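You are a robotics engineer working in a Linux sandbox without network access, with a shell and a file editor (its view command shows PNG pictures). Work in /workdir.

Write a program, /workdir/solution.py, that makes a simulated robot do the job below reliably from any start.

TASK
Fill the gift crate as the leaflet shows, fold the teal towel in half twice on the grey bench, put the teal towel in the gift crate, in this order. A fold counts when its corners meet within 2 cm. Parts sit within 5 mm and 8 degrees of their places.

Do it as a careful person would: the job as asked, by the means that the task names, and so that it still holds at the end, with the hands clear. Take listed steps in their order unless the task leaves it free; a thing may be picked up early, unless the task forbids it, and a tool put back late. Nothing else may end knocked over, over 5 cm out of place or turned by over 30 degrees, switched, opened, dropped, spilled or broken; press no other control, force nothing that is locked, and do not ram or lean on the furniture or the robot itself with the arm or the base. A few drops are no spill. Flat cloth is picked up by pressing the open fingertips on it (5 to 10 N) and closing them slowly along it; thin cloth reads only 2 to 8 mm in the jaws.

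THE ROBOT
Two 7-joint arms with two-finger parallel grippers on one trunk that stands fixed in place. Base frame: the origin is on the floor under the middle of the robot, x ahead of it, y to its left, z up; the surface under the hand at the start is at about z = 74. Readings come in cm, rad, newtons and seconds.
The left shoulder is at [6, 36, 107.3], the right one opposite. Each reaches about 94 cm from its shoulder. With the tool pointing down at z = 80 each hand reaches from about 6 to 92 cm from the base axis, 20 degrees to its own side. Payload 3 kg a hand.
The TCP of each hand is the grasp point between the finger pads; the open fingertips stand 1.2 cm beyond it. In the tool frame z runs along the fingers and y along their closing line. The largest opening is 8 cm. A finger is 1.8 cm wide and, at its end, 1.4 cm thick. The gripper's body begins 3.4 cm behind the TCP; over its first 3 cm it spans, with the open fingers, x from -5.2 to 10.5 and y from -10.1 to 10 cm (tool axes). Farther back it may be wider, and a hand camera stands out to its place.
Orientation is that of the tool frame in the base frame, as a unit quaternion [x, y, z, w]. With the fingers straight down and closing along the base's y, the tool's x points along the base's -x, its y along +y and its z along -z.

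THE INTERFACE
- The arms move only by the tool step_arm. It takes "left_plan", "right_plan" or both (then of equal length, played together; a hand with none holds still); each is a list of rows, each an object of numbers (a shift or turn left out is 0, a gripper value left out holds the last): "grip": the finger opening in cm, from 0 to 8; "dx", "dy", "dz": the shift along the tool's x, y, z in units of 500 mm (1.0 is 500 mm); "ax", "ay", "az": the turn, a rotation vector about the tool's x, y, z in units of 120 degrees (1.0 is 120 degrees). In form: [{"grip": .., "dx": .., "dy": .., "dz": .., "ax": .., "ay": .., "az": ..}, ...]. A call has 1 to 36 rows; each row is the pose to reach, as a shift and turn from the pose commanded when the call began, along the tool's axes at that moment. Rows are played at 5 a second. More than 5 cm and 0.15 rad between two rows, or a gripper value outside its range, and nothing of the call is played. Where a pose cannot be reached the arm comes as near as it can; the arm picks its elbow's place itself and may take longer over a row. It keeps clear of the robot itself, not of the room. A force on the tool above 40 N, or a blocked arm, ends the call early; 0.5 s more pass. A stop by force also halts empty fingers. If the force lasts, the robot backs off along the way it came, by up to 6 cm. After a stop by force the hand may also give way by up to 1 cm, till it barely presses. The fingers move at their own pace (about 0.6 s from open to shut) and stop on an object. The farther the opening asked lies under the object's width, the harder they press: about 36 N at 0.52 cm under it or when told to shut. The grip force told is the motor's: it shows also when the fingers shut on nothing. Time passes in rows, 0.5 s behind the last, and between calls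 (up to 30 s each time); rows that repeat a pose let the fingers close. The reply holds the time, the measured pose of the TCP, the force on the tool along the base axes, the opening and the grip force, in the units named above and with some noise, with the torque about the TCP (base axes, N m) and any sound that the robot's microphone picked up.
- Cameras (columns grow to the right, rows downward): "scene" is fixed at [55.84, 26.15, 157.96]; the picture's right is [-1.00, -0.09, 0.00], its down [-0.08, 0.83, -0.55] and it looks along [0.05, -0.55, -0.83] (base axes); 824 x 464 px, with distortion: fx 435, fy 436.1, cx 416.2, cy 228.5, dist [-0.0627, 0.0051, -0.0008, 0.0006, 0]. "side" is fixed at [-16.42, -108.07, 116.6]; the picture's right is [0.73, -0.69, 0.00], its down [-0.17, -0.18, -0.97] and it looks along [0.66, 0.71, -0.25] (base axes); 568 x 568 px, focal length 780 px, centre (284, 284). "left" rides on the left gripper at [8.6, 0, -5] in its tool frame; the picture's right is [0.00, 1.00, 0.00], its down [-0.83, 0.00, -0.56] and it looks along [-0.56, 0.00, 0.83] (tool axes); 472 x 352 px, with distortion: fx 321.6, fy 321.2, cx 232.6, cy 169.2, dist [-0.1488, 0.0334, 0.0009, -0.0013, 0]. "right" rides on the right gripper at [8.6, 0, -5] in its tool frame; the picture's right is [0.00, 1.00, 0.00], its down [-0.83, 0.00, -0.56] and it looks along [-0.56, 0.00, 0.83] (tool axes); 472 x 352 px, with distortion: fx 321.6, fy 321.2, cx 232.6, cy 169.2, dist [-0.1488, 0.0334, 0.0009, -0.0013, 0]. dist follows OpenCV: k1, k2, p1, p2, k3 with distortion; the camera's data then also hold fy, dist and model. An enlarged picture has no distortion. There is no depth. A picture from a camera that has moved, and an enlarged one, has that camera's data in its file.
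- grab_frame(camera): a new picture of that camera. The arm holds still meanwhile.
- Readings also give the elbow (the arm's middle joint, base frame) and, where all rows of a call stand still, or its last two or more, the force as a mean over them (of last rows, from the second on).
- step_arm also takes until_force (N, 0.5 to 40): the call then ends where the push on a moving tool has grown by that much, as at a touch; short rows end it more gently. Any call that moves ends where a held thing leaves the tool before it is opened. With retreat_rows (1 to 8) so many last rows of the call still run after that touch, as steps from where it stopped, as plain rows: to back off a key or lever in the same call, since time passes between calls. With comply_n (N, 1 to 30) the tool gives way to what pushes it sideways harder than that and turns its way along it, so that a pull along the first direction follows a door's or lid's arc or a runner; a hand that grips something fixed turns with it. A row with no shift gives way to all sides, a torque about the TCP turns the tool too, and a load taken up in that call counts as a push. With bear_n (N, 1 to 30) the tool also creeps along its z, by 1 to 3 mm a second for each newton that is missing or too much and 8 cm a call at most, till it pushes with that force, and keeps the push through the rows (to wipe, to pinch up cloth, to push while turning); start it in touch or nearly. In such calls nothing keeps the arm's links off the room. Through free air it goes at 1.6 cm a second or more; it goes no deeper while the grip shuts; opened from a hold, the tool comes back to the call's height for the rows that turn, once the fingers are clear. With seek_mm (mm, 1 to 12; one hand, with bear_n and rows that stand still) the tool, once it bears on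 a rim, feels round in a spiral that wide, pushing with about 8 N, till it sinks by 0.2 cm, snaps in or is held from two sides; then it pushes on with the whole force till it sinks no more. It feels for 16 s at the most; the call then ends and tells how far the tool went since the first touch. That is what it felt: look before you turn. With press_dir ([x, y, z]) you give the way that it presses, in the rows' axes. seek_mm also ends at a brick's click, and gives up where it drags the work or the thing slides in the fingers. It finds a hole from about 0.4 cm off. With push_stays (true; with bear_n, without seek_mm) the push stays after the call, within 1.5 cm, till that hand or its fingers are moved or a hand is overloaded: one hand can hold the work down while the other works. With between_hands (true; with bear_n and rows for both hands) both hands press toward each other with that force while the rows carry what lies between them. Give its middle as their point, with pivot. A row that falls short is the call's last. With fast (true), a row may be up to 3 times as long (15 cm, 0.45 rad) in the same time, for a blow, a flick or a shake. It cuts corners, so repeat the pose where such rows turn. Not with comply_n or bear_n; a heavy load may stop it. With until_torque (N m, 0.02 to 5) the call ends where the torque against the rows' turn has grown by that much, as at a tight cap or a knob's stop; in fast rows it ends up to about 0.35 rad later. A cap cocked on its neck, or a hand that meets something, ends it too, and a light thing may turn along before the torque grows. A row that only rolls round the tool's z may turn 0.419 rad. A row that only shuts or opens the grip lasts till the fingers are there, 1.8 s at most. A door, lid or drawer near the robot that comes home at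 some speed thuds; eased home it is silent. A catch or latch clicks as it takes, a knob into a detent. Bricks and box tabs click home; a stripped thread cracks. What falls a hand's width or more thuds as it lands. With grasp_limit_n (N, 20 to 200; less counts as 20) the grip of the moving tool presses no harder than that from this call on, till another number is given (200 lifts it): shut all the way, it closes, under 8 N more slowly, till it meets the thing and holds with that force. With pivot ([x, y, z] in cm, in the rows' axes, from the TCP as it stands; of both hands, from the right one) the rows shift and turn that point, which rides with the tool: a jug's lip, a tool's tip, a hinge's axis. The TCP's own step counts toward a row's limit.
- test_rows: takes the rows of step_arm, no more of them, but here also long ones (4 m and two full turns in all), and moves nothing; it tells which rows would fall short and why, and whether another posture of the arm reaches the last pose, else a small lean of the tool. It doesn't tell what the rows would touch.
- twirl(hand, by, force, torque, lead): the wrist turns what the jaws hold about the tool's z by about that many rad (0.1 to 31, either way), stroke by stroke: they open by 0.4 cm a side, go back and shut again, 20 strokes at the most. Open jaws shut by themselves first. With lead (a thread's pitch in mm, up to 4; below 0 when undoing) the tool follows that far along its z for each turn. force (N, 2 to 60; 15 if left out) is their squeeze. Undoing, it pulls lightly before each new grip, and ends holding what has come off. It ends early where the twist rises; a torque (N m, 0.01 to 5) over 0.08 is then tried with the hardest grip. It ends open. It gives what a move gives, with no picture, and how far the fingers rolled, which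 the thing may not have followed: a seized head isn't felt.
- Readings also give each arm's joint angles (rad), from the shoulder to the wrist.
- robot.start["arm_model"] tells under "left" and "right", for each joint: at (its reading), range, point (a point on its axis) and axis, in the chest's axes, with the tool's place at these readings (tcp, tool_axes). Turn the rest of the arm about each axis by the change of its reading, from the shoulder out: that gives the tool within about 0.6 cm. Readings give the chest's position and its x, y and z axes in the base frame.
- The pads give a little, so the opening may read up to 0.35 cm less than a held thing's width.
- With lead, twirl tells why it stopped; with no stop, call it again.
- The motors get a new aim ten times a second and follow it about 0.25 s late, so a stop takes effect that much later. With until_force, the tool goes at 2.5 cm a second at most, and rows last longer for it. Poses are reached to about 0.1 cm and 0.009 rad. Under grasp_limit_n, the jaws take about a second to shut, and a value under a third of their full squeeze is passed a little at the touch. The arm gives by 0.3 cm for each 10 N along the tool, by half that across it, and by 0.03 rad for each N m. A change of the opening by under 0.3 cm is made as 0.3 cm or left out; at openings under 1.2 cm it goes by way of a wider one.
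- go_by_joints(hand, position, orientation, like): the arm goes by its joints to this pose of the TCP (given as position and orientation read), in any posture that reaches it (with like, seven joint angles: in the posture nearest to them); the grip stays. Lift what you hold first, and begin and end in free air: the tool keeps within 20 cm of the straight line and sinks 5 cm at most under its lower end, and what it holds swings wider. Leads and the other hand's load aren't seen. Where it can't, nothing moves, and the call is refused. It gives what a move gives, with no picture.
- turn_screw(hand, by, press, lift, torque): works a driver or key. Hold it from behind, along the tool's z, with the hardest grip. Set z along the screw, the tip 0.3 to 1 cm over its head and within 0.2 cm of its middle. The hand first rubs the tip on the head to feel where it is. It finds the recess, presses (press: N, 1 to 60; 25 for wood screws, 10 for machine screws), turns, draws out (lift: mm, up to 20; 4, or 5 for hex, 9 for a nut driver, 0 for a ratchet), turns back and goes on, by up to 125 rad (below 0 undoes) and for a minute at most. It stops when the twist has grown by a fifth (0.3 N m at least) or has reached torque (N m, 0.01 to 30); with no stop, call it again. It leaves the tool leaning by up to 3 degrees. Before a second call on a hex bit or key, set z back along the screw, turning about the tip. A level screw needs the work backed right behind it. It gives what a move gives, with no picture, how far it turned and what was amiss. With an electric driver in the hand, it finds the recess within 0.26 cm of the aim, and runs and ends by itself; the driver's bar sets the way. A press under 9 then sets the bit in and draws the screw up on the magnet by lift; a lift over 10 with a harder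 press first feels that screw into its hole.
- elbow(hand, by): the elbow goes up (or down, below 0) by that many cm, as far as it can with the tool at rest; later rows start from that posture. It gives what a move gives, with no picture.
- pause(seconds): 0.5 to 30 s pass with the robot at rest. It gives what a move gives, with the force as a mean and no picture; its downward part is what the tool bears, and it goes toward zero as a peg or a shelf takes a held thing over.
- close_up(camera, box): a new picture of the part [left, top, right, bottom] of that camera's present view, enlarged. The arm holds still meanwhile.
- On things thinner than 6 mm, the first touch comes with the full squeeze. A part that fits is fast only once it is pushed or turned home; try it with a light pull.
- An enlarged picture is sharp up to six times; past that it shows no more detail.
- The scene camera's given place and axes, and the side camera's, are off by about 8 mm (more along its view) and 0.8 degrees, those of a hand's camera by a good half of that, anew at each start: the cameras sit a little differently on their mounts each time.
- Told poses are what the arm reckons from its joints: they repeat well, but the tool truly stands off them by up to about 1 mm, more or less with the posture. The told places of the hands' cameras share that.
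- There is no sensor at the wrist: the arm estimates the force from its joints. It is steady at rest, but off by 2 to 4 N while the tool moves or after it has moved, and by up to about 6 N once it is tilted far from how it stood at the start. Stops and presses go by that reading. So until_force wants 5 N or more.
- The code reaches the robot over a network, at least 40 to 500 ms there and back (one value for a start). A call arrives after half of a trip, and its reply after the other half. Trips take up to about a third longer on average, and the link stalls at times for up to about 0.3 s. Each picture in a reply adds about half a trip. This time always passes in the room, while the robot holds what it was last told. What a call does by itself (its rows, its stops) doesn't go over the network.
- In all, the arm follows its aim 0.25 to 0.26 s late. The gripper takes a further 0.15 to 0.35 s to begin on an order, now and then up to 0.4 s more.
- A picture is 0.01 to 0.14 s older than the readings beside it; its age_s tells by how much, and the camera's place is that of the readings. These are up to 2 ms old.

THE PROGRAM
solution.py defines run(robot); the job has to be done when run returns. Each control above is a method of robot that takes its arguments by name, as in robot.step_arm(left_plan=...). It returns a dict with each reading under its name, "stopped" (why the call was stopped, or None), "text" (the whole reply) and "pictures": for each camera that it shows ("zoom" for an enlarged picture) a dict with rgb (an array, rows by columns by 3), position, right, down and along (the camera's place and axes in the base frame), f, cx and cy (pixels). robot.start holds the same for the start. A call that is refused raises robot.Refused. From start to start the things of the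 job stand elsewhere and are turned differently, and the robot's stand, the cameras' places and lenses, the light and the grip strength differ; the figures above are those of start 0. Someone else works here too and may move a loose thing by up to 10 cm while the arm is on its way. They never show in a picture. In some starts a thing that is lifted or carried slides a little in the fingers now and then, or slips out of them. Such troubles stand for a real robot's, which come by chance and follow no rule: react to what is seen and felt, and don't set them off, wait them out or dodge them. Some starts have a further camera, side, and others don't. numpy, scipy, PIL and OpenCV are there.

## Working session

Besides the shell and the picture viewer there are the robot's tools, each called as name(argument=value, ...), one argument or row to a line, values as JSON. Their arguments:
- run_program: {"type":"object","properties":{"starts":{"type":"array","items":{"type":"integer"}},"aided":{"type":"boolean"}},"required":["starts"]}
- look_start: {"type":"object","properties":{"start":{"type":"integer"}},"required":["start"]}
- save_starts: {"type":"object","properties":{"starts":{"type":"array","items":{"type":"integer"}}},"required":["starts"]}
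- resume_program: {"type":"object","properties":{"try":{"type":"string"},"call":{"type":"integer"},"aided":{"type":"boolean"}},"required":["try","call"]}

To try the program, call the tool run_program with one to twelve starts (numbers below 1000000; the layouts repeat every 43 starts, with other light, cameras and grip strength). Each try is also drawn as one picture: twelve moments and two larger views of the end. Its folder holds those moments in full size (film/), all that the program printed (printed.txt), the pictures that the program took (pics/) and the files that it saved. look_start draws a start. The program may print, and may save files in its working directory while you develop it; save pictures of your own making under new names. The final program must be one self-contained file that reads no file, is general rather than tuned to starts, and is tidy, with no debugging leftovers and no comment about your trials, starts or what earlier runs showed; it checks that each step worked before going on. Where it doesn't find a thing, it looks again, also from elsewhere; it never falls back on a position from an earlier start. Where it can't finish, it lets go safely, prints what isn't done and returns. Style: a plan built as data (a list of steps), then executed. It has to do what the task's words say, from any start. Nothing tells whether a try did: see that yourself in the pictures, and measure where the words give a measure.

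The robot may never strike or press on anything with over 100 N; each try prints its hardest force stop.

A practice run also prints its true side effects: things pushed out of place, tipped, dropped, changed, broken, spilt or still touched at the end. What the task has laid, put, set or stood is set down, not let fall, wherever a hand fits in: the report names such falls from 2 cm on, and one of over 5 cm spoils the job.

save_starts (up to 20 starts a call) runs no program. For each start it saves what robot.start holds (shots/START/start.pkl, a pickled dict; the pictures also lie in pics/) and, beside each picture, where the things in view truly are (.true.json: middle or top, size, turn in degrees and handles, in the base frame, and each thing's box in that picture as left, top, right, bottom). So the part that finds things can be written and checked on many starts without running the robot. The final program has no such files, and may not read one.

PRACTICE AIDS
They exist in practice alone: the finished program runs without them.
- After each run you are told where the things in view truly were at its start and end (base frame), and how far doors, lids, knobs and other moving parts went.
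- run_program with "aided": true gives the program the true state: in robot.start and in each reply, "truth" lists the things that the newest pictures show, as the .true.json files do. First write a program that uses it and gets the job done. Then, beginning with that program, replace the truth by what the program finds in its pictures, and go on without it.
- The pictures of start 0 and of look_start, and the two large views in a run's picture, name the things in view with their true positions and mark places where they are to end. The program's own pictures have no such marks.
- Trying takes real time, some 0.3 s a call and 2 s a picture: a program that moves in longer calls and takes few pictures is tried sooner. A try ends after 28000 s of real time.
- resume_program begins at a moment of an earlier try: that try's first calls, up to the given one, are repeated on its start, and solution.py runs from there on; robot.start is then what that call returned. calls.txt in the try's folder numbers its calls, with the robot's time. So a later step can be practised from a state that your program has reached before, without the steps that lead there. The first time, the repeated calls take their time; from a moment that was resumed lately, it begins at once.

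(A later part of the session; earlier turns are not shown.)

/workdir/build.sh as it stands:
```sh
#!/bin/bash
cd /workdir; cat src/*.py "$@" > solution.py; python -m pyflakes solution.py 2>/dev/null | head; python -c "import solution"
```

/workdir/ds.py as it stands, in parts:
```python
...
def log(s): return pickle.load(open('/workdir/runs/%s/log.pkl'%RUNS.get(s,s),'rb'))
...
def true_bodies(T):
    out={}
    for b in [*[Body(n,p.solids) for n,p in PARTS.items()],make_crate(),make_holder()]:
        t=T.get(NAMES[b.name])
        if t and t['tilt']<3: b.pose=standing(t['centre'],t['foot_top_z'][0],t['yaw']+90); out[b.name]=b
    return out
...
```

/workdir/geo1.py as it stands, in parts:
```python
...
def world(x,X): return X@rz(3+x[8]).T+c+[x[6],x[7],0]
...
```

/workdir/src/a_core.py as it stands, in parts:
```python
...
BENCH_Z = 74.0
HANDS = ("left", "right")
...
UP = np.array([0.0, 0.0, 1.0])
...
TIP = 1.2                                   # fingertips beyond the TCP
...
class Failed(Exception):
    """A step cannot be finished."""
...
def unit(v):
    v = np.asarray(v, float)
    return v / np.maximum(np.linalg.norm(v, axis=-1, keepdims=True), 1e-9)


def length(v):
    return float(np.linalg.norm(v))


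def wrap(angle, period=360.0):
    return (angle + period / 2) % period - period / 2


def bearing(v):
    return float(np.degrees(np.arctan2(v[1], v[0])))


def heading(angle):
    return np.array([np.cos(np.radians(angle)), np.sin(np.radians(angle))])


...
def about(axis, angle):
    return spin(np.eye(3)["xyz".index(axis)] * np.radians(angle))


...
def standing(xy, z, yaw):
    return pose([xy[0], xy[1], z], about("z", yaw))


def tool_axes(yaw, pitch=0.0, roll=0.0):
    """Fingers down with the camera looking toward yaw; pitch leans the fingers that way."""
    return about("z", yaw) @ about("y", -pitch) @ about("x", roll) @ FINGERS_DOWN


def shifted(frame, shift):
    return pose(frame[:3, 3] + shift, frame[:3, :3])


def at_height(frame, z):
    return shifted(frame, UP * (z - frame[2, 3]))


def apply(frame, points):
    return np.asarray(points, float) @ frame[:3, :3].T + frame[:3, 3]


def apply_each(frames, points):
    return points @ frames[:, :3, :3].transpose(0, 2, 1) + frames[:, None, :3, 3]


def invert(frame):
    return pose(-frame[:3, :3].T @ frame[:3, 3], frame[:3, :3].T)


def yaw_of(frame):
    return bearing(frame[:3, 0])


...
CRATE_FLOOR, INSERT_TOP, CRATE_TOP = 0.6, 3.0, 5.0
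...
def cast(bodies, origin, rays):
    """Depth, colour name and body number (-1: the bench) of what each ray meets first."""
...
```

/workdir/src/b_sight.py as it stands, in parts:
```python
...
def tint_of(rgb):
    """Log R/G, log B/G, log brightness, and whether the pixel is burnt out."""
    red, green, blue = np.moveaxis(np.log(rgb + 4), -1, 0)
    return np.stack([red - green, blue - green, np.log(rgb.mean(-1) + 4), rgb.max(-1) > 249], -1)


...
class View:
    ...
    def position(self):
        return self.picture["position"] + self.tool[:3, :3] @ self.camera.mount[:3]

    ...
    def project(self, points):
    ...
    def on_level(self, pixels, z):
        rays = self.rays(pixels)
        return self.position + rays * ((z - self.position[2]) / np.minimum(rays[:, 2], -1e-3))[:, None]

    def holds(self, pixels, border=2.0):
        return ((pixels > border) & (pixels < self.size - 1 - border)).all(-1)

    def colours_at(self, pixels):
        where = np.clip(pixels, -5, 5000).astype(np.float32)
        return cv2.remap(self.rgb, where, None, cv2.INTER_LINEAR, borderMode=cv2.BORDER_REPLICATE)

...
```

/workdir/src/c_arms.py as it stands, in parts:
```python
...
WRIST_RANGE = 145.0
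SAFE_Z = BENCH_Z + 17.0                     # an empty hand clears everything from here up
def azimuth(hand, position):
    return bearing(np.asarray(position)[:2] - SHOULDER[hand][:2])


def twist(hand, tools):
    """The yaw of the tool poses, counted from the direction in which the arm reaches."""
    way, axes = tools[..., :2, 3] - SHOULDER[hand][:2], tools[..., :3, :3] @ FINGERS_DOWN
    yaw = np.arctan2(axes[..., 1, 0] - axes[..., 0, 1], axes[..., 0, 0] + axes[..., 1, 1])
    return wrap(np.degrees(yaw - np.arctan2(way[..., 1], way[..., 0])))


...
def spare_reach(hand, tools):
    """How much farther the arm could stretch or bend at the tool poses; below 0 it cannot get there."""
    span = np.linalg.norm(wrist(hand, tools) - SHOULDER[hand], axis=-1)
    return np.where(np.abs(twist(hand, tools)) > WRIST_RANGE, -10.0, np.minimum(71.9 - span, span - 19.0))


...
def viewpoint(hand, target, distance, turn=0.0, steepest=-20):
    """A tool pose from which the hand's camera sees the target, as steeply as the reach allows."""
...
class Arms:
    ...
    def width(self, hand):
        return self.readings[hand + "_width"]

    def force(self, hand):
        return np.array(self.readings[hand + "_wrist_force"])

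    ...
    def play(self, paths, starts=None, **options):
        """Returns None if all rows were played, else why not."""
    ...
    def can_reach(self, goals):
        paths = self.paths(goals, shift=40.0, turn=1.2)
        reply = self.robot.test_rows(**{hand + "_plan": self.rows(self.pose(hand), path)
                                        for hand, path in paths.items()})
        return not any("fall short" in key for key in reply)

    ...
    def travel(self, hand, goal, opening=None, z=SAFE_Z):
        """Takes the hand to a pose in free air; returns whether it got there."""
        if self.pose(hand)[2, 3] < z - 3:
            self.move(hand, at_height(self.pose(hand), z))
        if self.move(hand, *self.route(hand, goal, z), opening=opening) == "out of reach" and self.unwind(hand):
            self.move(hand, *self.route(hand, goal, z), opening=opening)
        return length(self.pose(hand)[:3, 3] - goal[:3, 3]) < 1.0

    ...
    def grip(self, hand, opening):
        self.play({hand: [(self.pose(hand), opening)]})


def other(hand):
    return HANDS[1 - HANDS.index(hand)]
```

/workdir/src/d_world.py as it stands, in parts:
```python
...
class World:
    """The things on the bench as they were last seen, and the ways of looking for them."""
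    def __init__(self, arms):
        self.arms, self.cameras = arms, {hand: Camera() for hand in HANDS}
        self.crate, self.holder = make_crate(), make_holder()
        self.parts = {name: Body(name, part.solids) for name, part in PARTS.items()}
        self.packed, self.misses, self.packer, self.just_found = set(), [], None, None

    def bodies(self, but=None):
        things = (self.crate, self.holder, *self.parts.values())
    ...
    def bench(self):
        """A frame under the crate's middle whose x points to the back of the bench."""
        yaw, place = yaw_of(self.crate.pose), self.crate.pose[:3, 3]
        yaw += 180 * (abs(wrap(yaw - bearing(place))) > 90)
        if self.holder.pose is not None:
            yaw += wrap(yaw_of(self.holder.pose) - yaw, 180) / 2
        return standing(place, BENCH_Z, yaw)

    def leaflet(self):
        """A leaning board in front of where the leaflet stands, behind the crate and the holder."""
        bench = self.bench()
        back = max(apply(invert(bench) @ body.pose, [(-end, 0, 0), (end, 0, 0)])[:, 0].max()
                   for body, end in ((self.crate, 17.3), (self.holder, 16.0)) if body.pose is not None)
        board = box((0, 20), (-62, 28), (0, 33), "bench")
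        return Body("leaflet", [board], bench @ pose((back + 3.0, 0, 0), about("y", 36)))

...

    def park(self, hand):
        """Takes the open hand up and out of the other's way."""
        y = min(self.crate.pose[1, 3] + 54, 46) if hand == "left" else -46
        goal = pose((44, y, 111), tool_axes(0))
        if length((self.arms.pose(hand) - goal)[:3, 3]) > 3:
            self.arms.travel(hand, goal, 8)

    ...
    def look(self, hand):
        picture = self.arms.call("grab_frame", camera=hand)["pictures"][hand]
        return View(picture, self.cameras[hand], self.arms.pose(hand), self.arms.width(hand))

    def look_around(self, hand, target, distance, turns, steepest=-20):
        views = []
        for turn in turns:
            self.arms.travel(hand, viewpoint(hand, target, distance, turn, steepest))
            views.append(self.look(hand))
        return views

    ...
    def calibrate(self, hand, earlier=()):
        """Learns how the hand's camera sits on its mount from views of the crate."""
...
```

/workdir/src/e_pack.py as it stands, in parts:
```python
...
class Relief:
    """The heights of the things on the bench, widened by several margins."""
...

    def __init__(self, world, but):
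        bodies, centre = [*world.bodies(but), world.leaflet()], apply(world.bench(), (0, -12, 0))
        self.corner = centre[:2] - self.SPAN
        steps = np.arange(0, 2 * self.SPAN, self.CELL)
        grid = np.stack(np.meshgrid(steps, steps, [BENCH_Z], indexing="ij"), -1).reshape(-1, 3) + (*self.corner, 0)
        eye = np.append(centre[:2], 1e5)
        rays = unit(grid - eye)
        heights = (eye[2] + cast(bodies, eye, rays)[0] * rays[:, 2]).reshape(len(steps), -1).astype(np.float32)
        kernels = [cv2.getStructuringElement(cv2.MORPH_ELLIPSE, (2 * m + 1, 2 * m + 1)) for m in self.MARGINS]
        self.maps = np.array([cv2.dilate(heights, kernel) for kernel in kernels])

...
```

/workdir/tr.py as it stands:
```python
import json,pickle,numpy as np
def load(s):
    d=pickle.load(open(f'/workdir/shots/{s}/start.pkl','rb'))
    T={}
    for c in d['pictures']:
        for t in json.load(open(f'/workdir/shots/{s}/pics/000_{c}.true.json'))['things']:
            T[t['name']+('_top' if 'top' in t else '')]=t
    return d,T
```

View /workdir/v/a.png

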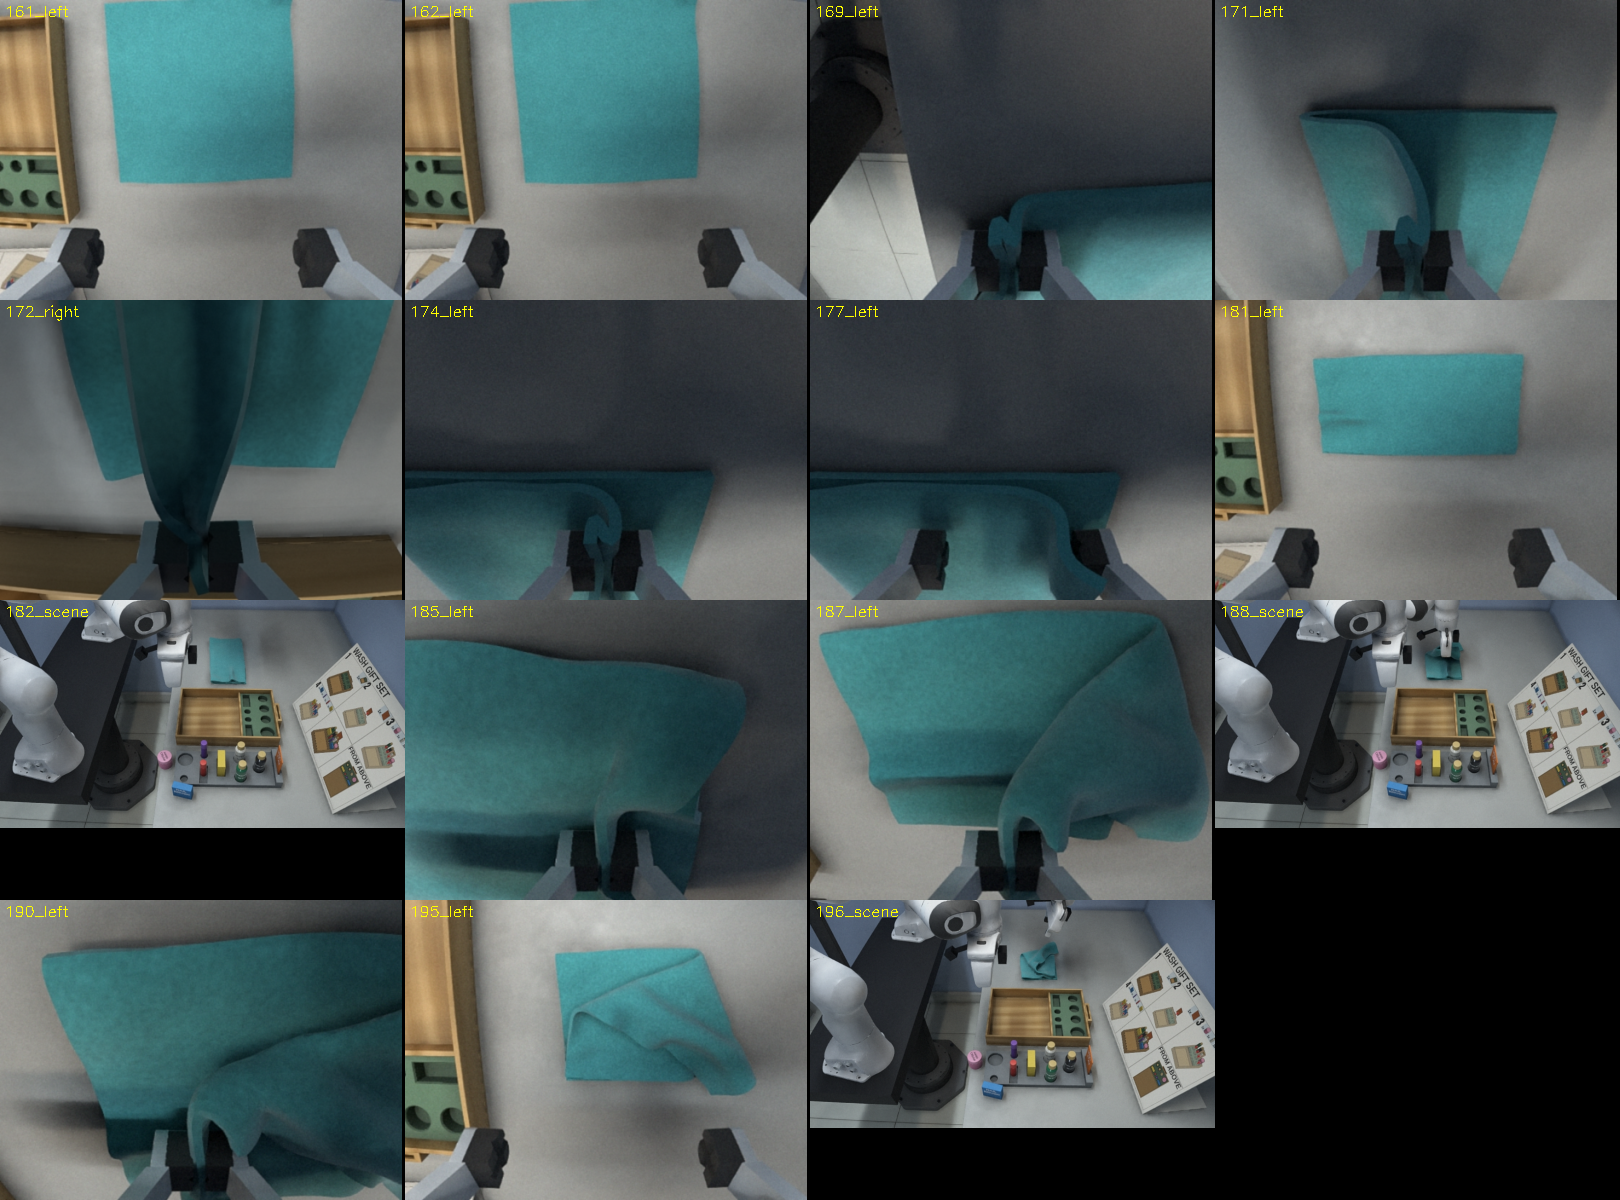

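```bash
cd /workdir && cp -r src bak/src2 && cat > src/f_cloth.py <<'E'
# ---------------------------------------------------------------- seeing the towel

SIDE, LAYER = 29.7, 0.5                     # the towel's edge and thickness
OUTLINE_STEP = 0.25


def normal_of(along):
    """The direction to the right of this one: outward on an outline that runs anticlockwise."""
    return np.array([along[1], -along[0]])


def lifted(xy, height):
    return np.array([xy[0], xy[1], BENCH_Z + height])


def is_teal(view, rgb):
    red, blue = np.moveaxis((tint_of(rgb) - view.camera.grey)[..., :2], -1, 0)
    return (red < -0.36) & (blue > -0.2) & (blue < 0.3)


def largest_contour(mask):
    contours = cv2.findContours(mask.astype(np.uint8), cv2.RETR_EXTERNAL, cv2.CHAIN_APPROX_NONE)[0]
    return max(contours, key=cv2.contourArea)[:, 0] if contours else np.zeros((0, 2))


def is_plain(view, points):
    """Which points are in the picture and not behind the fingers."""
    rays = unit(points.reshape(-1, 3) - view.position)
    return view.holds(view.project(points)) & (view.cast([], rays)[2] < 0).reshape(points.shape[:-1])


class Outline:
    """The towel seen from above: evenly spaced points that run anticlockwise, and the rectangle round them."""

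    def __init__(self, view, pixels, floor, layers):
        shadows = [view.on_level(pixels, BENCH_Z + floor + z) for z in (0.1, layers * LAYER)]
        self.whole = is_plain(view, shadows[0]).all()
        origin, cell = np.median(shadows[0][:, :2], axis=0) - 40, 0.08
        masks = [cv2.fillPoly(np.zeros((1000, 1000), np.uint8),
                              [np.round(np.clip((shadow[:, :2] - origin) / cell, 0, 999)).astype(np.int32)], 1)
                 for shadow in shadows]
        points = (largest_contour(masks[0] & masks[1]) * cell + origin).astype(np.float32)
        self.area = cv2.contourArea(points)
        points = cv2.approxPolyDP(points, 0.1, True)[:, 0]
        points = points[::1 if cv2.contourArea(points, True) > 0 else -1]
        ring = np.vstack([points, points[:1]]).astype(float)
        run = np.r_[0, np.cumsum(np.linalg.norm(np.diff(ring, axis=0), axis=1))]
        self.points = np.column_stack([np.interp(np.arange(0, run[-1], OUTLINE_STEP), run, c) for c in ring.T])
        corners = cv2.boxPoints(cv2.minAreaRect(points))
        self.corners = corners[::1 if cv2.contourArea(corners, True) > 0 else -1].astype(float)
        self.middle = self.corners.mean(0)
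        self.sides = np.sort(np.linalg.norm(self.corners[1:3] - self.corners[:2], axis=1))

    def is_rectangle(self, short, long):
        """Whether the sides are within these ranges and the towel fills the corners."""
        gap = max(np.linalg.norm(self.points - corner, axis=1).min() for corner in self.corners)
        return short[0] < self.sides[0] < short[1] and long[0] < self.sides[1] < long[1] and gap < 2.2

    def tips(self):
        """The outline's pointed places, with their angles."""
        arm = round(3.5 / OUTLINE_STEP)
        before, after = self.points - np.roll(self.points, arm, 0), np.roll(self.points, -arm, 0) - self.points
        turn = wrap(np.degrees(np.arctan2(*after.T[::-1]) - np.arctan2(*before.T[::-1])))
        peak = turn >= np.max([np.roll(turn, k) for k in range(-arm, arm + 1)], axis=0)
        return [(self.points[k], 180 - turn[k]) for k in np.flatnonzero(peak & (turn > 25))]

    def pin(self, point, out):
        """Where a fingertip is set to take the edge that lies outward from the point."""
        way = self.points - point
        abreast = np.abs(way @ normal_of(out)) < 0.7
        return point + out * (max(way[abreast] @ out, default=0.0) - FLAP)


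def outline_in(view, floor, layers):
    pixels = largest_contour(cv2.morphologyEx(is_teal(view, view.rgb).astype(np.uint8), cv2.MORPH_OPEN, np.ones((3, 3))))
    if len(pixels) < 60 or cv2.contourArea(pixels) < 900:
        return None
    return Outline(view, pixels, floor, layers)


def see_towel(world, layers=1, floor=0.0):
    """Looks for the towel where it was last, then elsewhere, until one picture shows all of it."""
    world.park("right")
    elsewhere = [apply(world.bench(), (x, y, 0))[:2] for x, y in ((0, 30), (0, 0), (8, 46), (0, -24))]
    for spot in [world.towel_spot] * (world.towel_spot is not None) + elsewhere:
        for distance in (46, 52, 58):
            target = lifted(spot + 5 * heading(azimuth("left", spot)), 0)
            world.arms.travel("left", viewpoint("left", target, distance, 0, -30), 8)
            view = world.look("left")
            outline = outline_in(view, floor, layers)
            if outline is None:
                break
            spot = world.towel_spot = outline.middle
            if outline.whole:
                return outline, view
    raise Failed("the towel was not found")


def edge_shift(views, start, end, out, layers):
    """How far outside the line from start to end the towel's edge is seen, or None."""
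    steps, shifts = np.arange(-3.0, 3.0, 0.05), []
    for view, point in product(views, np.linspace(start, end, 9)):
        height = 0.1 if out @ (view.position[:2] - point) > 0 else layers * LAYER
        line = lifted(point, height) + np.outer(steps, np.append(out, 0))
        votes = np.where(is_teal(view, view.colours_at(view.project(line)[None])[0]), 1, -1) * is_plain(view, line)
        k = np.cumsum(votes).argmax() + 1
        if votes[max(k - 12, 0):k].sum() >= 10 and votes[k:k + 12].sum() <= -10:
            shifts.append(steps[k] - 0.025)
    return float(np.median(shifts)) if len(shifts) > 2 else None


def seen_corner(views, corners, k, layers):
    """Where the views show the rectangle's corner with this number, or None."""
    corner = corners[k % 4]
    ways = [unit(corners[(k + step) % 4] - corner) for step in (1, -1)]
    for _ in range(2):
        shifts = [edge_shift(views, corner + along, corner + 4.5 * along, -inward, layers)
                  for along, inward in (ways, ways[::-1])]
        if None in shifts:
            return None
        corner = corner - shifts[0] * ways[1] - shifts[1] * ways[0]
    return corner


def find_front(world, views):
    """A frame on the bench's front edge, abreast of the crate, whose x points to the back."""
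    lines = np.array([world.bench() @ standing((x, 0), 0, turn)
                      for x, turn in product(np.arange(-26, -17.5, 0.3), np.arange(-8, 8.1, 0.8))])
    points = apply_each(lines, np.array([(x, y, 0) for x in (-0.5, 0.5) for y in np.arange(-30, 56, 2.0)]))
    scores = 0.0
    for view in views:
        level = np.log(view.colours_at(view.project(points)) + 8).reshape(len(lines), 2, -1, 3)
        rays = unit(points.reshape(-1, 3) - view.position)
        bare = view.holds(view.project(points)) & (view.cast(world.bodies(), rays)[2] < 0).reshape(len(lines), -1)
        step = np.abs(level[:, 0] - level[:, 1]).mean(-1) * bare.reshape(len(lines), 2, -1).all(1)
        scores = scores + np.clip(step, 0, 0.15).sum(1)
    clear = scores.max() > 2 * np.median(scores) + 1
    return lines[scores.argmax()] if clear else world.bench() @ pose((-18.5, 0, 0))


E
cat > src/g_nip.py <<'E'
# ---------------------------------------------------------------- holding cloth

FLAP = 4.5                                  # so much of the edge stands up between the fingers
SWEEP = FLAP + 1.5                          # the opening before a pinch
PRESS = 9.0
HOVER = 8.0

# How the hand may lean: rolls about the held edge, the most pitch, and the cost of leaning.
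Leeway = namedtuple("Leeway", "rolls pitch price")
TAKE, AIR, SET = Leeway((0, 6), 30, 1.0), Leeway((-54, 54), 48, 0.1), Leeway((-24, 6), 30, 0.6)
# A place of the resting fingertip; out is the bearing to the other finger, sense -1 swaps the two.
Stop = namedtuple("Stop", "tip out leeway sense", defaults=[1])
LEANS = np.array(list(product(range(-54, 55, 6), range(-48, 49, 6))))


class Nip(namedtuple("Nip", "tip yaw side roll pitch")):
    """A hand whose one fingertip rests while the other, at side along the tool's y, moves."""

    def pose(self, opening=0.0, roll=0.0, lift=0.0):
        axes = tool_axes(self.yaw, self.pitch, -self.side * (self.roll + roll))
        lift += 0.9 * abs(np.sin(np.radians(self.pitch))) + 1.4 * max(0.0, np.sin(np.radians(self.roll + roll)) * -1)
        return pose(self.tip + UP * lift - axes @ (0, -self.side * opening / 2, TIP), axes)

    def moved(self, shift):
        return self._replace(tip=self.tip + np.r_[shift, 0.0][:3])

    def scoop(self, layers):
        """The moving finger sweeps along the bench, under the edge, to the resting one."""
        path = []
        for opening in np.linspace(SWEEP, 0, 13):
            roll = min(np.degrees(0.33 * layers / (opening + 1.4)), 4 + 3.5 * layers)
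            path.append((self.pose(max(opening, 0.3 * layers), roll), opening))
        return path


@lru_cache(None)
def lean_frames(side):
    return np.array([Nip(np.zeros(3), 0, side, roll, pitch).pose() for roll, pitch in LEANS])


def easiest_nip(relief, hand, stop, camera_side, layers):
    """The cost and the nip that lean least at the stop."""
    side = camera_side * stop.sense
    yaw, (roll, pitch), leeway = stop.out - 90 * side, LEANS.T, stop.leeway
    tools = standing(stop.tip, stop.tip[2], yaw) @ lean_frames(side)
    opened = pose(np.append(heading(stop.out), 0) * SWEEP / 2 * (leeway is not AIR)) @ tools
    spare = np.minimum(spare_reach(hand, tools), spare_reach(hand, opened))
    if leeway is not AIR:
        spare = np.minimum(spare, spare_reach(hand, pose(UP * HOVER) @ opened))
    costs = leeway.price * ((roll / 14) ** 2 + (pitch / 20) ** 2) + np.maximum(2.5 - spare, 0) / 2
    costs += 0.3 * (twist(hand, tools) / WRIST_RANGE) ** 4
    usable = (spare > 0.7) & (roll >= leeway.rolls[0]) & (roll <= leeway.rolls[1]) & (np.abs(pitch) <= leeway.pitch)
    for k in sorted(np.flatnonzero(usable), key=costs.__getitem__)[:12]:
        nip = Nip(stop.tip, yaw, side, roll[k], pitch[k])
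        ends = nip.scoop(layers)[::12] if leeway is TAKE else [(nip.pose(gap), gap) for gap in (0.0, FLAP)]
        crowding = sum(relief.crowding(shifted(frame, UP * 0.6)[None], gap)[0] for frame, gap in ends) if relief else 0
        if np.isfinite(crowding):
            return costs[k] + max(crowding - 0.8, 0) / 2, nip
    return np.inf, None


def plan_stroke(relief, hand, stops, layers=1, camera_sides=(1, -1)):
    """The cost and the nips for the stops, with the hand's camera on the better side."""
    strokes = [(np.inf, None)]
    for camera_side in camera_sides:
        cost, nips = 0.0, []
        for stop in stops:
            price, nip = easiest_nip(relief, hand, stop, camera_side, layers)
            if nip is None or (nips and abs(twist(hand, nip.pose()) - twist(hand, nips[-1].pose())) > 170):
                break
            cost, nips = cost + price, [*nips, nip]
        else:
            strokes.append((cost, nips))
    return min(strokes, key=lambda stroke: stroke[0])


def plan_strokes(relief, stops, layers=1, camera_sides=None):
    """The cost and each hand's nips, for one hand or for two."""
    strokes = {hand: plan_stroke(relief, hand, way, layers, camera_sides[hand] if camera_sides else (1, -1))
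               for hand, way in stops.items()}
    return sum(cost for cost, _ in strokes.values()), {hand: nips for hand, (_, nips) in strokes.items()}


def at_stop(strokes, k):
    return {hand: nips[k] for hand, nips in strokes.items()}


def hover(world, nips):
    """Brings the open hands above the nips; returns whether they can go down from there."""
    for hand in HANDS:
        if hand not in nips:
            world.park(hand)
    return (all(world.arms.travel(hand, nips[hand].pose(SWEEP, lift=HOVER), SWEEP) for hand in HANDS if hand in nips)
            and world.arms.can_reach({hand: [nip.pose(SWEEP), nip.pose()] for hand, nip in nips.items()}))


def pinch(arms, nips, layers, clearance=0.3):
    """Presses the fingertips on the cloth and closes them; returns the thinner of the holds."""
    paths = {hand: nip.scoop(layers) for hand, nip in nips.items()}
    starts = {hand: path[0][0] for hand, path in paths.items()}
    for lift, options in ((clearance + 2, {}), (clearance, dict(shift=0.7))):
        above = {hand: [shifted(start, UP * lift)] for hand, start in starts.items()}
        if arms.play(arms.paths(above, SWEEP, **options), until_force=12):
            break
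    arms.play({hand: [path[0]] * round(4 + 3 * clearance) for hand, path in paths.items()}, starts, bear_n=PRESS)
    arms.play({hand: path + path[-1:] * 3 for hand, path in paths.items()}, starts, bear_n=PRESS)
    return min(arms.width(hand) for hand in nips)


def holding(arms, hands):
    return all(arms.width(hand) > 0.12 for hand in hands)


def carry(arms, strokes, shift=2.5):
    """Takes the held cloth through the nips; returns whether it came along."""
    stopped = arms.play(arms.paths({hand: [nip.pose() for nip in nips] for hand, nips in strokes.items()}, shift=shift))
    return not stopped and holding(arms, strokes)


def release(arms, nips, opening=SWEEP):
    """Moves one finger of each hand away so that the edge sinks flat, and lifts the hands."""
    gaps = np.linspace(1.2, opening, 8)
    arms.play({hand: [(nip.pose(gap), gap) for gap in (*gaps, opening)] for hand, nip in nips.items()})
    arms.play(arms.paths({hand: [nip.pose(opening, lift=HOVER)] for hand, nip in nips.items()}, shift=1.6))


def put_down(world, hands):
    """Lowers whatever the hands still hold over the free bench, and lets go."""
    arms = world.arms
    for hand in hands:
        if not holding(arms, [hand]):
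            arms.grip(hand, SWEEP)
            world.park(hand)
    held = [hand for hand in hands if holding(arms, [hand]) and arms.width(hand) < 3]
    if not held:
        return
    way = world.site[:2, 3] - np.mean([arms.pose(hand)[:2, 3] for hand in held], axis=0)
    way = np.append(way, 0) * (min(arms.pose(hand)[2, 3] for hand in held) > BENCH_Z + 6)
    arms.play(arms.paths({hand: [shifted(arms.pose(hand), way)] for hand in held}))
    arms.play(arms.paths({hand: [at_height(arms.pose(hand), min(arms.pose(hand)[2, 3], BENCH_Z + 5))] for hand in held}),
              until_force=12)
    arms.play({hand: [(arms.pose(hand), SWEEP)] for hand in held})
    arms.play(arms.paths({hand: [at_height(arms.pose(hand), SAFE_Z)] for hand in held}))
    world.towel_spot = world.site[:2, 3]


E
cat > src/h_towel.py <<'E'
# ---------------------------------------------------------------- spreading the towel

INSET = 2.2                                 # the hands take an edge this far from its ends
SIGN = {"left": 1, "right": -1}
# Laying out: how far the fingertips have gone along, and their height.
LAY_PATH = ((0.0, 33.0), (0.0, 29.0), (15.0, 12.0), (21.5, 4.5), (25.0, 1.0))


class Spoiled(Exception):
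    """The towel does not lie as the step needs it."""


def lay_stops(site, offsets, way, sense=1):
    """Stops that lay the hanging towel on the site: way 1 along its x, -1 against it."""
    out = yaw_of(site) + 180 * (way < 0)
    return {hand: [Stop(apply(site, (way * (run - 14.6), y, z)), out, SET if z < 5 else AIR, sense * way)
                   for run, z in LAY_PATH] for hand, y in offsets.items()}


def prepare_bench(world):
    """Makes both cameras ready and chooses where the towel is to lie."""
    helper = other(world.packer)
    world.park(world.packer)
    world.calibrate(helper)
    views = [see_towel(world)[1], *world.look_around("left", apply(world.bench(), (-16, 30, 0)), 40, (-40, 40))]
    world.front = find_front(world, views)
    square = np.array([(x, y, 0) for x, y in product((-15, 15), repeat=2)])
    offsets = {hand: sign * (SIDE / 2 - INSET) for hand, sign in SIGN.items()}
    sites = []
    for turn, depth, aside in product((0, -30, 30, -60, 60, -90, 90), (3, 5, 8, 12, 17), (15, 18, 22, 25)):
        corners = square @ about("z", turn).T
        site = world.front @ standing((depth - corners[:, 0].min(), aside - corners[:, 1].min()), 0, turn)
        cost = abs(turn) / 30 + max(8 - depth, 0) / 4 + depth / 40 + abs(aside - 23) / 3
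        if cost < min((cost for cost, _ in sites), default=np.inf):
            ways = [lay_stops(site, offsets, way) for way in (-1, 1)]
            taking = {hand: [stops[-1]._replace(leeway=TAKE)] for hand, stops in ways[0].items()}
            costs = [min(plan_strokes(None, stops)[0], 12) for stops in (taking, *ways)]
            sites.append((cost + costs[0] + min(costs[1:]) + 0.3 * max(costs[1:]), site))
    world.site = min(sites, key=lambda option: option[0])[1]


def pairs_of(outline, last_hold):
    """Pairs of the outline's tips: how well worth lifting, whether they seem to span an edge, and the two."""
    pairs = []
    for (a, angle_a), (b, angle_b) in permutations(outline.tips(), 2):
        span, out = length(b - a), normal_of(unit(b - a))
        bulge, depth = ((outline.points - a) @ out).max(), ((a - outline.points) @ out).max()
        if span < 21 or bulge > depth:
            continue
        square = sum(np.clip(1.3 - abs(angle - 90) / 30, 0, 1) for angle in (angle_a, angle_b))
        edge = square * np.clip(1.5 - bulge / 2, 0, 1) * np.clip(1.3 - abs(span - SIDE) / 5, 0, 1)
        again = last_hold is not None and max(np.linalg.norm(last_hold - tip, axis=1).min() for tip in (a, b)) < 8
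        pairs.append((4 * edge * (0.4 if again else 1) + min(span, SIDE) / 4 + (360 - angle_a - angle_b) / 60 - 3 * again,
                      edge > 1.2, a, b))
    return sorted(pairs, key=lambda pair: -pair[0])


def plan_lift(world, relief, outline, last_hold):
    """The best two-handed lift: its strokes up to the hanging pose and the way to lay it, or None."""
    best, choice = -np.inf, None
    for worth, is_edge, a, b in pairs_of(outline, last_hold)[:8]:
        along = unit(b - a)
        pins = [outline.pin(point, normal_of(along)) for point in (a + INSET * along, b - INSET * along)]
        span = length(pins[1] - pins[0])
        for sense, way in product((1, -1), repeat=2):
            out, ends = bearing(normal_of(along)), dict(zip(HANDS, pins[::-sense]))
            turn = wrap(yaw_of(world.site) + 180 * (sense < 0) - out)
            gain = worth - abs(turn) / 90 - 1.5 * (way == (1 if is_edge else -1))
            if abs(turn) > 110 or gain <= best:
                continue
            laying = lay_stops(world.site, {hand: sign * span / 2 for hand, sign in SIGN.items()}, way, sense)
            middle = np.mean(pins, axis=0) * 0.6 + outline.middle * 0.4
            stops = {}
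            for hand, pin in ends.items():
                arm = about("z", turn / 3)[:2, :2] @ (pin - np.mean(pins, axis=0))
                stops[hand] = [Stop(lifted(pin, 0.6), out, TAKE), Stop(lifted(pin, 5), out, AIR),
                               Stop(lifted(middle + arm, 27), out + turn / 3, AIR), *laying[hand]]
            outside = {hand: (sense * sign,) for hand, sign in SIGN.items()}
            cost, strokes = plan_strokes(relief, stops, 1, outside if span < 23 else None)
            if gain - cost > best and not world.was_missed(strokes):
                best, choice = gain - cost, (strokes, way, sense)
    return choice


def stretch(arms, nips):
    """Moves the hands apart until the towel is taut; returns their distance, or None if one lets go."""
    along, start = unit(nips["left"].tip - nips["right"].tip), length(nips["left"].tip - nips["right"].tip)

    def pull_at(span):
        arms.play({hand: [(nip.moved(along * SIGN[hand] * (span - start) / 2).pose(), None)] * 3
                   for hand, nip in nips.items()})
        return (arms.force("right") - arms.force("left")) @ along / 2

    span = start - 2.4 * (start > 23)
    pull_at(span)
    span += 1.2
    slack, pull = pull_at(span), 0.0
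    while pull < 2.5 and span < 35 and holding(arms, HANDS):
        span += 1.2
        pull = pull_at(span) - slack
    return span - pull / 3.5 if holding(arms, HANDS) else None


def lift_and_lay(world, relief, strokes, way, sense):
    """Returns where the fingertips let go, or None."""
    arms, first = world.arms, at_stop(strokes, 0)
    if not hover(world, first):
        world.misses += [nip.pose() for nip in first.values()]
        return None
    span = None
    if pinch(arms, first, 1, 1.2) > 0.12 and carry(arms, {hand: nips[1:4] for hand, nips in strokes.items()}, 3.0):
        span = stretch(arms, at_stop(strokes, 3))
    if span:
        stops = lay_stops(world.site, {hand: sign * span / 2 for hand, sign in SIGN.items()}, way, sense)
        cost, laying = plan_strokes(relief, stops, 1, {hand: (nip.side,) for hand, nip in first.items()})
        laying = laying if np.isfinite(cost) else {hand: nips[3:] for hand, nips in strokes.items()}
        if carry(arms, laying, 2.0):
            release(arms, at_stop(laying, -1))
            world.towel_spot, world.misses = world.site[:2, 3], []
            return np.array([nips[-1].tip[:2] for nips in laying.values()])
    put_down(world, HANDS)
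    return None


def hang_and_lay(world, relief, outline, attempt):
    """Lifts the towel with one hand until it falls open, and lays it down along the site."""
    tips = sorted(outline.tips(), key=lambda tip: tip[1])
    points = [tip + 3 * unit(outline.middle - tip) for tip, _ in tips] + [outline.middle]
    points = points[attempt % len(points):] + points[:attempt % len(points)]
    for point in points:
        options = []
        for hand, out, way in product(HANDS, range(0, 360, 45), (1, -1)):
            pin = point - heading(out) * SWEEP / 2
            sense = 1 if abs(wrap(out - yaw_of(world.site))) <= 90 else -1
            top = 1.0 if relief.gaps(lifted(point, 0), 2) > -0.1 else CRATE_TOP
            stops = [Stop(lifted(pin, top), out, TAKE), Stop(lifted(pin, 38), out, AIR),
                     *lay_stops(world.site, {hand: 0.0}, way, sense)[hand]]
            options.append((*plan_strokes(relief, {hand: stops}), hand))
        cost, strokes, hand = min(options, key=lambda option: option[0])
        if np.isfinite(cost) and hover(world, at_stop(strokes, 0)):
            if pinch(world.arms, at_stop(strokes, 0), 1, 2.0) > 0.12 and carry(world.arms, {hand: strokes[hand][1:]}):
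                release(world.arms, at_stop(strokes, -1))
                world.towel_spot, world.misses = world.site[:2, 3], []
            else:
                put_down(world, [hand])
            return
    raise Failed("the towel cannot be taken where it lies")


def spread_towel(world):
    """Lifts the towel by two places and lays it out, again and again, until it lies flat."""
    last_hold, world.misses = None, []
    for attempt in range(12):
        outline, _ = see_towel(world)
        if outline.is_rectangle((SIDE - 1.5, SIDE + 2), (SIDE - 1, SIDE + 2.5)):
            return
        relief = Relief(world, None, 12)
        lift = plan_lift(world, relief, outline, last_hold)
        if lift is None or attempt % 5 == 4:
            hang_and_lay(world, relief, outline, attempt)
            last_hold = None
        else:
            last_hold = lift_and_lay(world, relief, *lift)
    raise Failed("the towel does not come flat")


E
python - <<'E'
def sub(f,a,b):
    s=open(f).read(); assert a in s,(f,a); open(f,'w').write(s.replace(a,b,1))
sub('src/e_pack.py','''    def __init__(self, world, but):
        bodies, centre = [*world.bodies(but), world.leaflet()], apply(world.bench(), (0, -12, 0))''','''    def __init__(self, world, but, aside=-12):
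        bodies, centre = [*world.bodies(but), world.leaflet()], apply(world.bench(), (0, aside, 0))''')
sub('src/d_world.py','''        self.packed, self.misses, self.packer, self.just_found = set(), [], None, None
''','''        self.packed, self.misses, self.packer, self.just_found = set(), [], None, None
        self.front = self.site = self.towel_spot = None
''')
sub('src/d_world.py','''    def park(self, hand):''','''    def was_missed(self, strokes):
        """Whether one of the strokes begins where a hand could not get to."""
        return any(np.abs(nips[0].pose() - miss).max() < 0.7 for nips in strokes.values() for miss in self.misses)

    def park(self, hand):''')
E
./build.sh && cat > t_n.py <<'E'
from ds import *
from tr import load
np.set_printoptions(suppress=True,precision=2,linewidth=170)
ims=[]
for s in (3,17,0,11,18,23,29,33,36,42):
    L=log(s); views(L); T=load(s)[1]; B=true_bodies(T); w=World(None); w.crate=B['gift crate']; w.holder=B.get('holder',w.holder)
    V=[e['view'] for e in L if e['tag'] in('towel','cal2') and 'view' in e]
    f=find_front(w,V); b=T['grey bench']; F=standing(b['top'],74,b['yaw']+90); F=F if F[0,0]>0 else F@pose(axes=about('z',180)); e=invert(F)@f
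    v=[e['view'] for e in L if e['tag']=='towel'][0]; o=outline_in(v,0,1); m=is_teal(v,v.rgb); t=(tint_of(v.rgb)-v.camera.grey)[cv2.erode(m.astype(np.uint8),np.ones((5,5)))>0]
    print(s,'front err %.2f %.1f'%(e[0,3]+b['size'][1]/2,yaw_of(e)),'rel %.1f'%(invert(w.bench())@f)[0,3],o.whole,int(o.area),[int(a) for _,a in o.tips()],[(round(p[0],1),round(length(p[2]-p[3]),1)) for p in pairs_of(o,None)],np.percentile(t[:,0],[1,99]),np.percentile(t[:,1],[1,99]))
E
python t_n.py
```

```text
Traceback (most recent call last):
  File "/workdir/t_n.py", line 8, in <module>
    f=find_front(w,V); b=T['grey bench']; F=standing(b['top'],74,b['yaw']+90); F=F if F[0,0]>0 else F@pose(axes=about('z',180)); e=invert(F)@f
                         ~^^^^^^^^^^^^^^
KeyError: 'grey bench'
```

```bash
cd /workdir && cat tr.py; python - <<'E'
from tr import load
for s in (3,17,0,11,33,10): print(s,[(k,t) for k,t in load(s)[1].items() if 'top' in t])
E
```

```text
import json,pickle,numpy as np
def load(s):
    d=pickle.load(open(f'/workdir/shots/{s}/start.pkl','rb'))
    T={}
    for c in d['pictures']:
        for t in json.load(open(f'/workdir/shots/{s}/pics/000_{c}.true.json'))['things']:
            T[t['name']+('_top' if 'top' in t else '')]=t
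    return d,T
3 [('grey bench_top', {'name': 'grey bench', 'top': [78.5, -38.5, 74.0], 'size': [181.0, 79.0], 'yaw': -90.0}), ('gift crate_top', {'name': 'gift crate', 'top': [53.5, -25.0, 74.6], 'size': [21.0, 20.4], 'yaw': -87.0})]
17 [('gift crate_top', {'name': 'gift crate', 'top': [68.4, -19.5, 74.6], 'size': [21.0, 20.4], 'yaw': -87.0})]
0 [('grey bench_top', {'name': 'grey bench', 'top': [83.5, -38.5, 74.0], 'size': [181.0, 79.0], 'yaw': -90.0}), ('gift crate_top', {'name': 'gift crate', 'top': [57.4, -23.5, 74.6], 'size': [21.0, 20.4], 'yaw': -94.0})]
11 [('grey bench_top', {'name': 'grey bench', 'top': [78.5, -33.5, 74.0], 'size': [181.0, 79.0], 'yaw': -90.0}), ('gift crate_top', {'name': 'gift crate', 'top': [53.6, -19.5, 74.6], 'size': [21.0, 20.4], 'yaw': -90.0})]
33 [('grey bench_top', {'name': 'grey bench', 'top': [89.8, 35.4, 74.0], 'size': [181.0, 79.0], 'yaw': -45.0}), ('gift crate_top', {'name': 'gift crate', 'top': [62.4, 27.9, 74.6], 'size': [21.0, 20.4], 'yaw': -46.0})]
10 [('grey bench_top', {'name': 'grey bench', 'top': [68.5, -33.5, 74.0], 'size': [181.0, 79.0], 'yaw': -90.0}), ('gift crate_top', {'name': 'gift crate', 'top': [43.2, -17.5, 74.6], 'size': [21.0, 20.4], 'yaw': -99.0})]
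```

```bash
cd /workdir && sed -i "s/b=T\['grey bench'\]/b=T.get('grey bench_top') or dict(top=[93.5,-33.5],yaw=-90,size=[181,79])/" t_n.py && python t_n.py
```

```text
3 front err -0.49 -0.9 rel -21.5 True 203 [93, 76, 126, 133, 96, 106] [(np.float64(8.5), 22.1), (np.float64(8.5), 21.2), (np.float64(7.9), 22.2)] [-0.76 -0.47] [0.03 0.1 ]
17 front err -0.99 -0.9 rel -21.8 True 216 [87, 84, 125, 112] [(np.float64(9.6), 23.7), (np.float64(7.8), 21.3)] [-0.85 -0.46] [0.03 0.1 ]
0 front err -1.29 -2.8 rel -21.2 True 203 [91, 96, 103, 107] [(np.float64(8.3), 21.8), (np.float64(8.2), 21.7)] [-0.77 -0.43] [0.03 0.1 ]
11 front err -0.10 -1.6 rel -21.2 True 190 [151, 72, 149, 137, 104, 85] [(np.float64(9.4), 23.4), (np.float64(7.5), 21.8)] [-0.75 -0.49] [0.03 0.08]
18 front err -0.80 -1.4 rel -21.2 True 199 [83, 103, 137, 93, 80] [(np.float64(8.8), 23.5)] [-0.94 -0.42] [0.03 0.14]
23 front err -0.58 -1.2 rel -24.8 True 213 [151, 101, 113, 113, 89] [(np.float64(8.5), 22.9)] [-0.78 -0.45] [0.03 0.1 ]
29 front err 1.80 0.0 rel -18.5 True 193 [90, 107, 138, 92, 100] [(np.float64(8.0), 21.1), (np.float64(7.8), 21.3)] [-0.8  -0.44] [0.03 0.09]
33 front err -0.77 0.6 rel -22.1 True 262 [91, 153, 112, 123, 70, 115, 119, 102] [(np.float64(8.9), 22.2), (np.float64(8.2), 24.0), (np.float64(8.0), 22.3)] [-0.89 -0.4 ] [0.02 0.1 ]
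36 front err 0.21 -0.4 rel -21.5 True 201 [98, 90, 143, 145, 81, 115] [(np.float64(8.3), 21.9)] [-0.72 -0.44] [0.03 0.09]
42 front err 0.91 -2.0 rel -18.5 True 196 [96, 133, 114, 93] [(np.float64(8.3), 21.9)] [-0.78 -0.44] [0.03 0.1 ]
```

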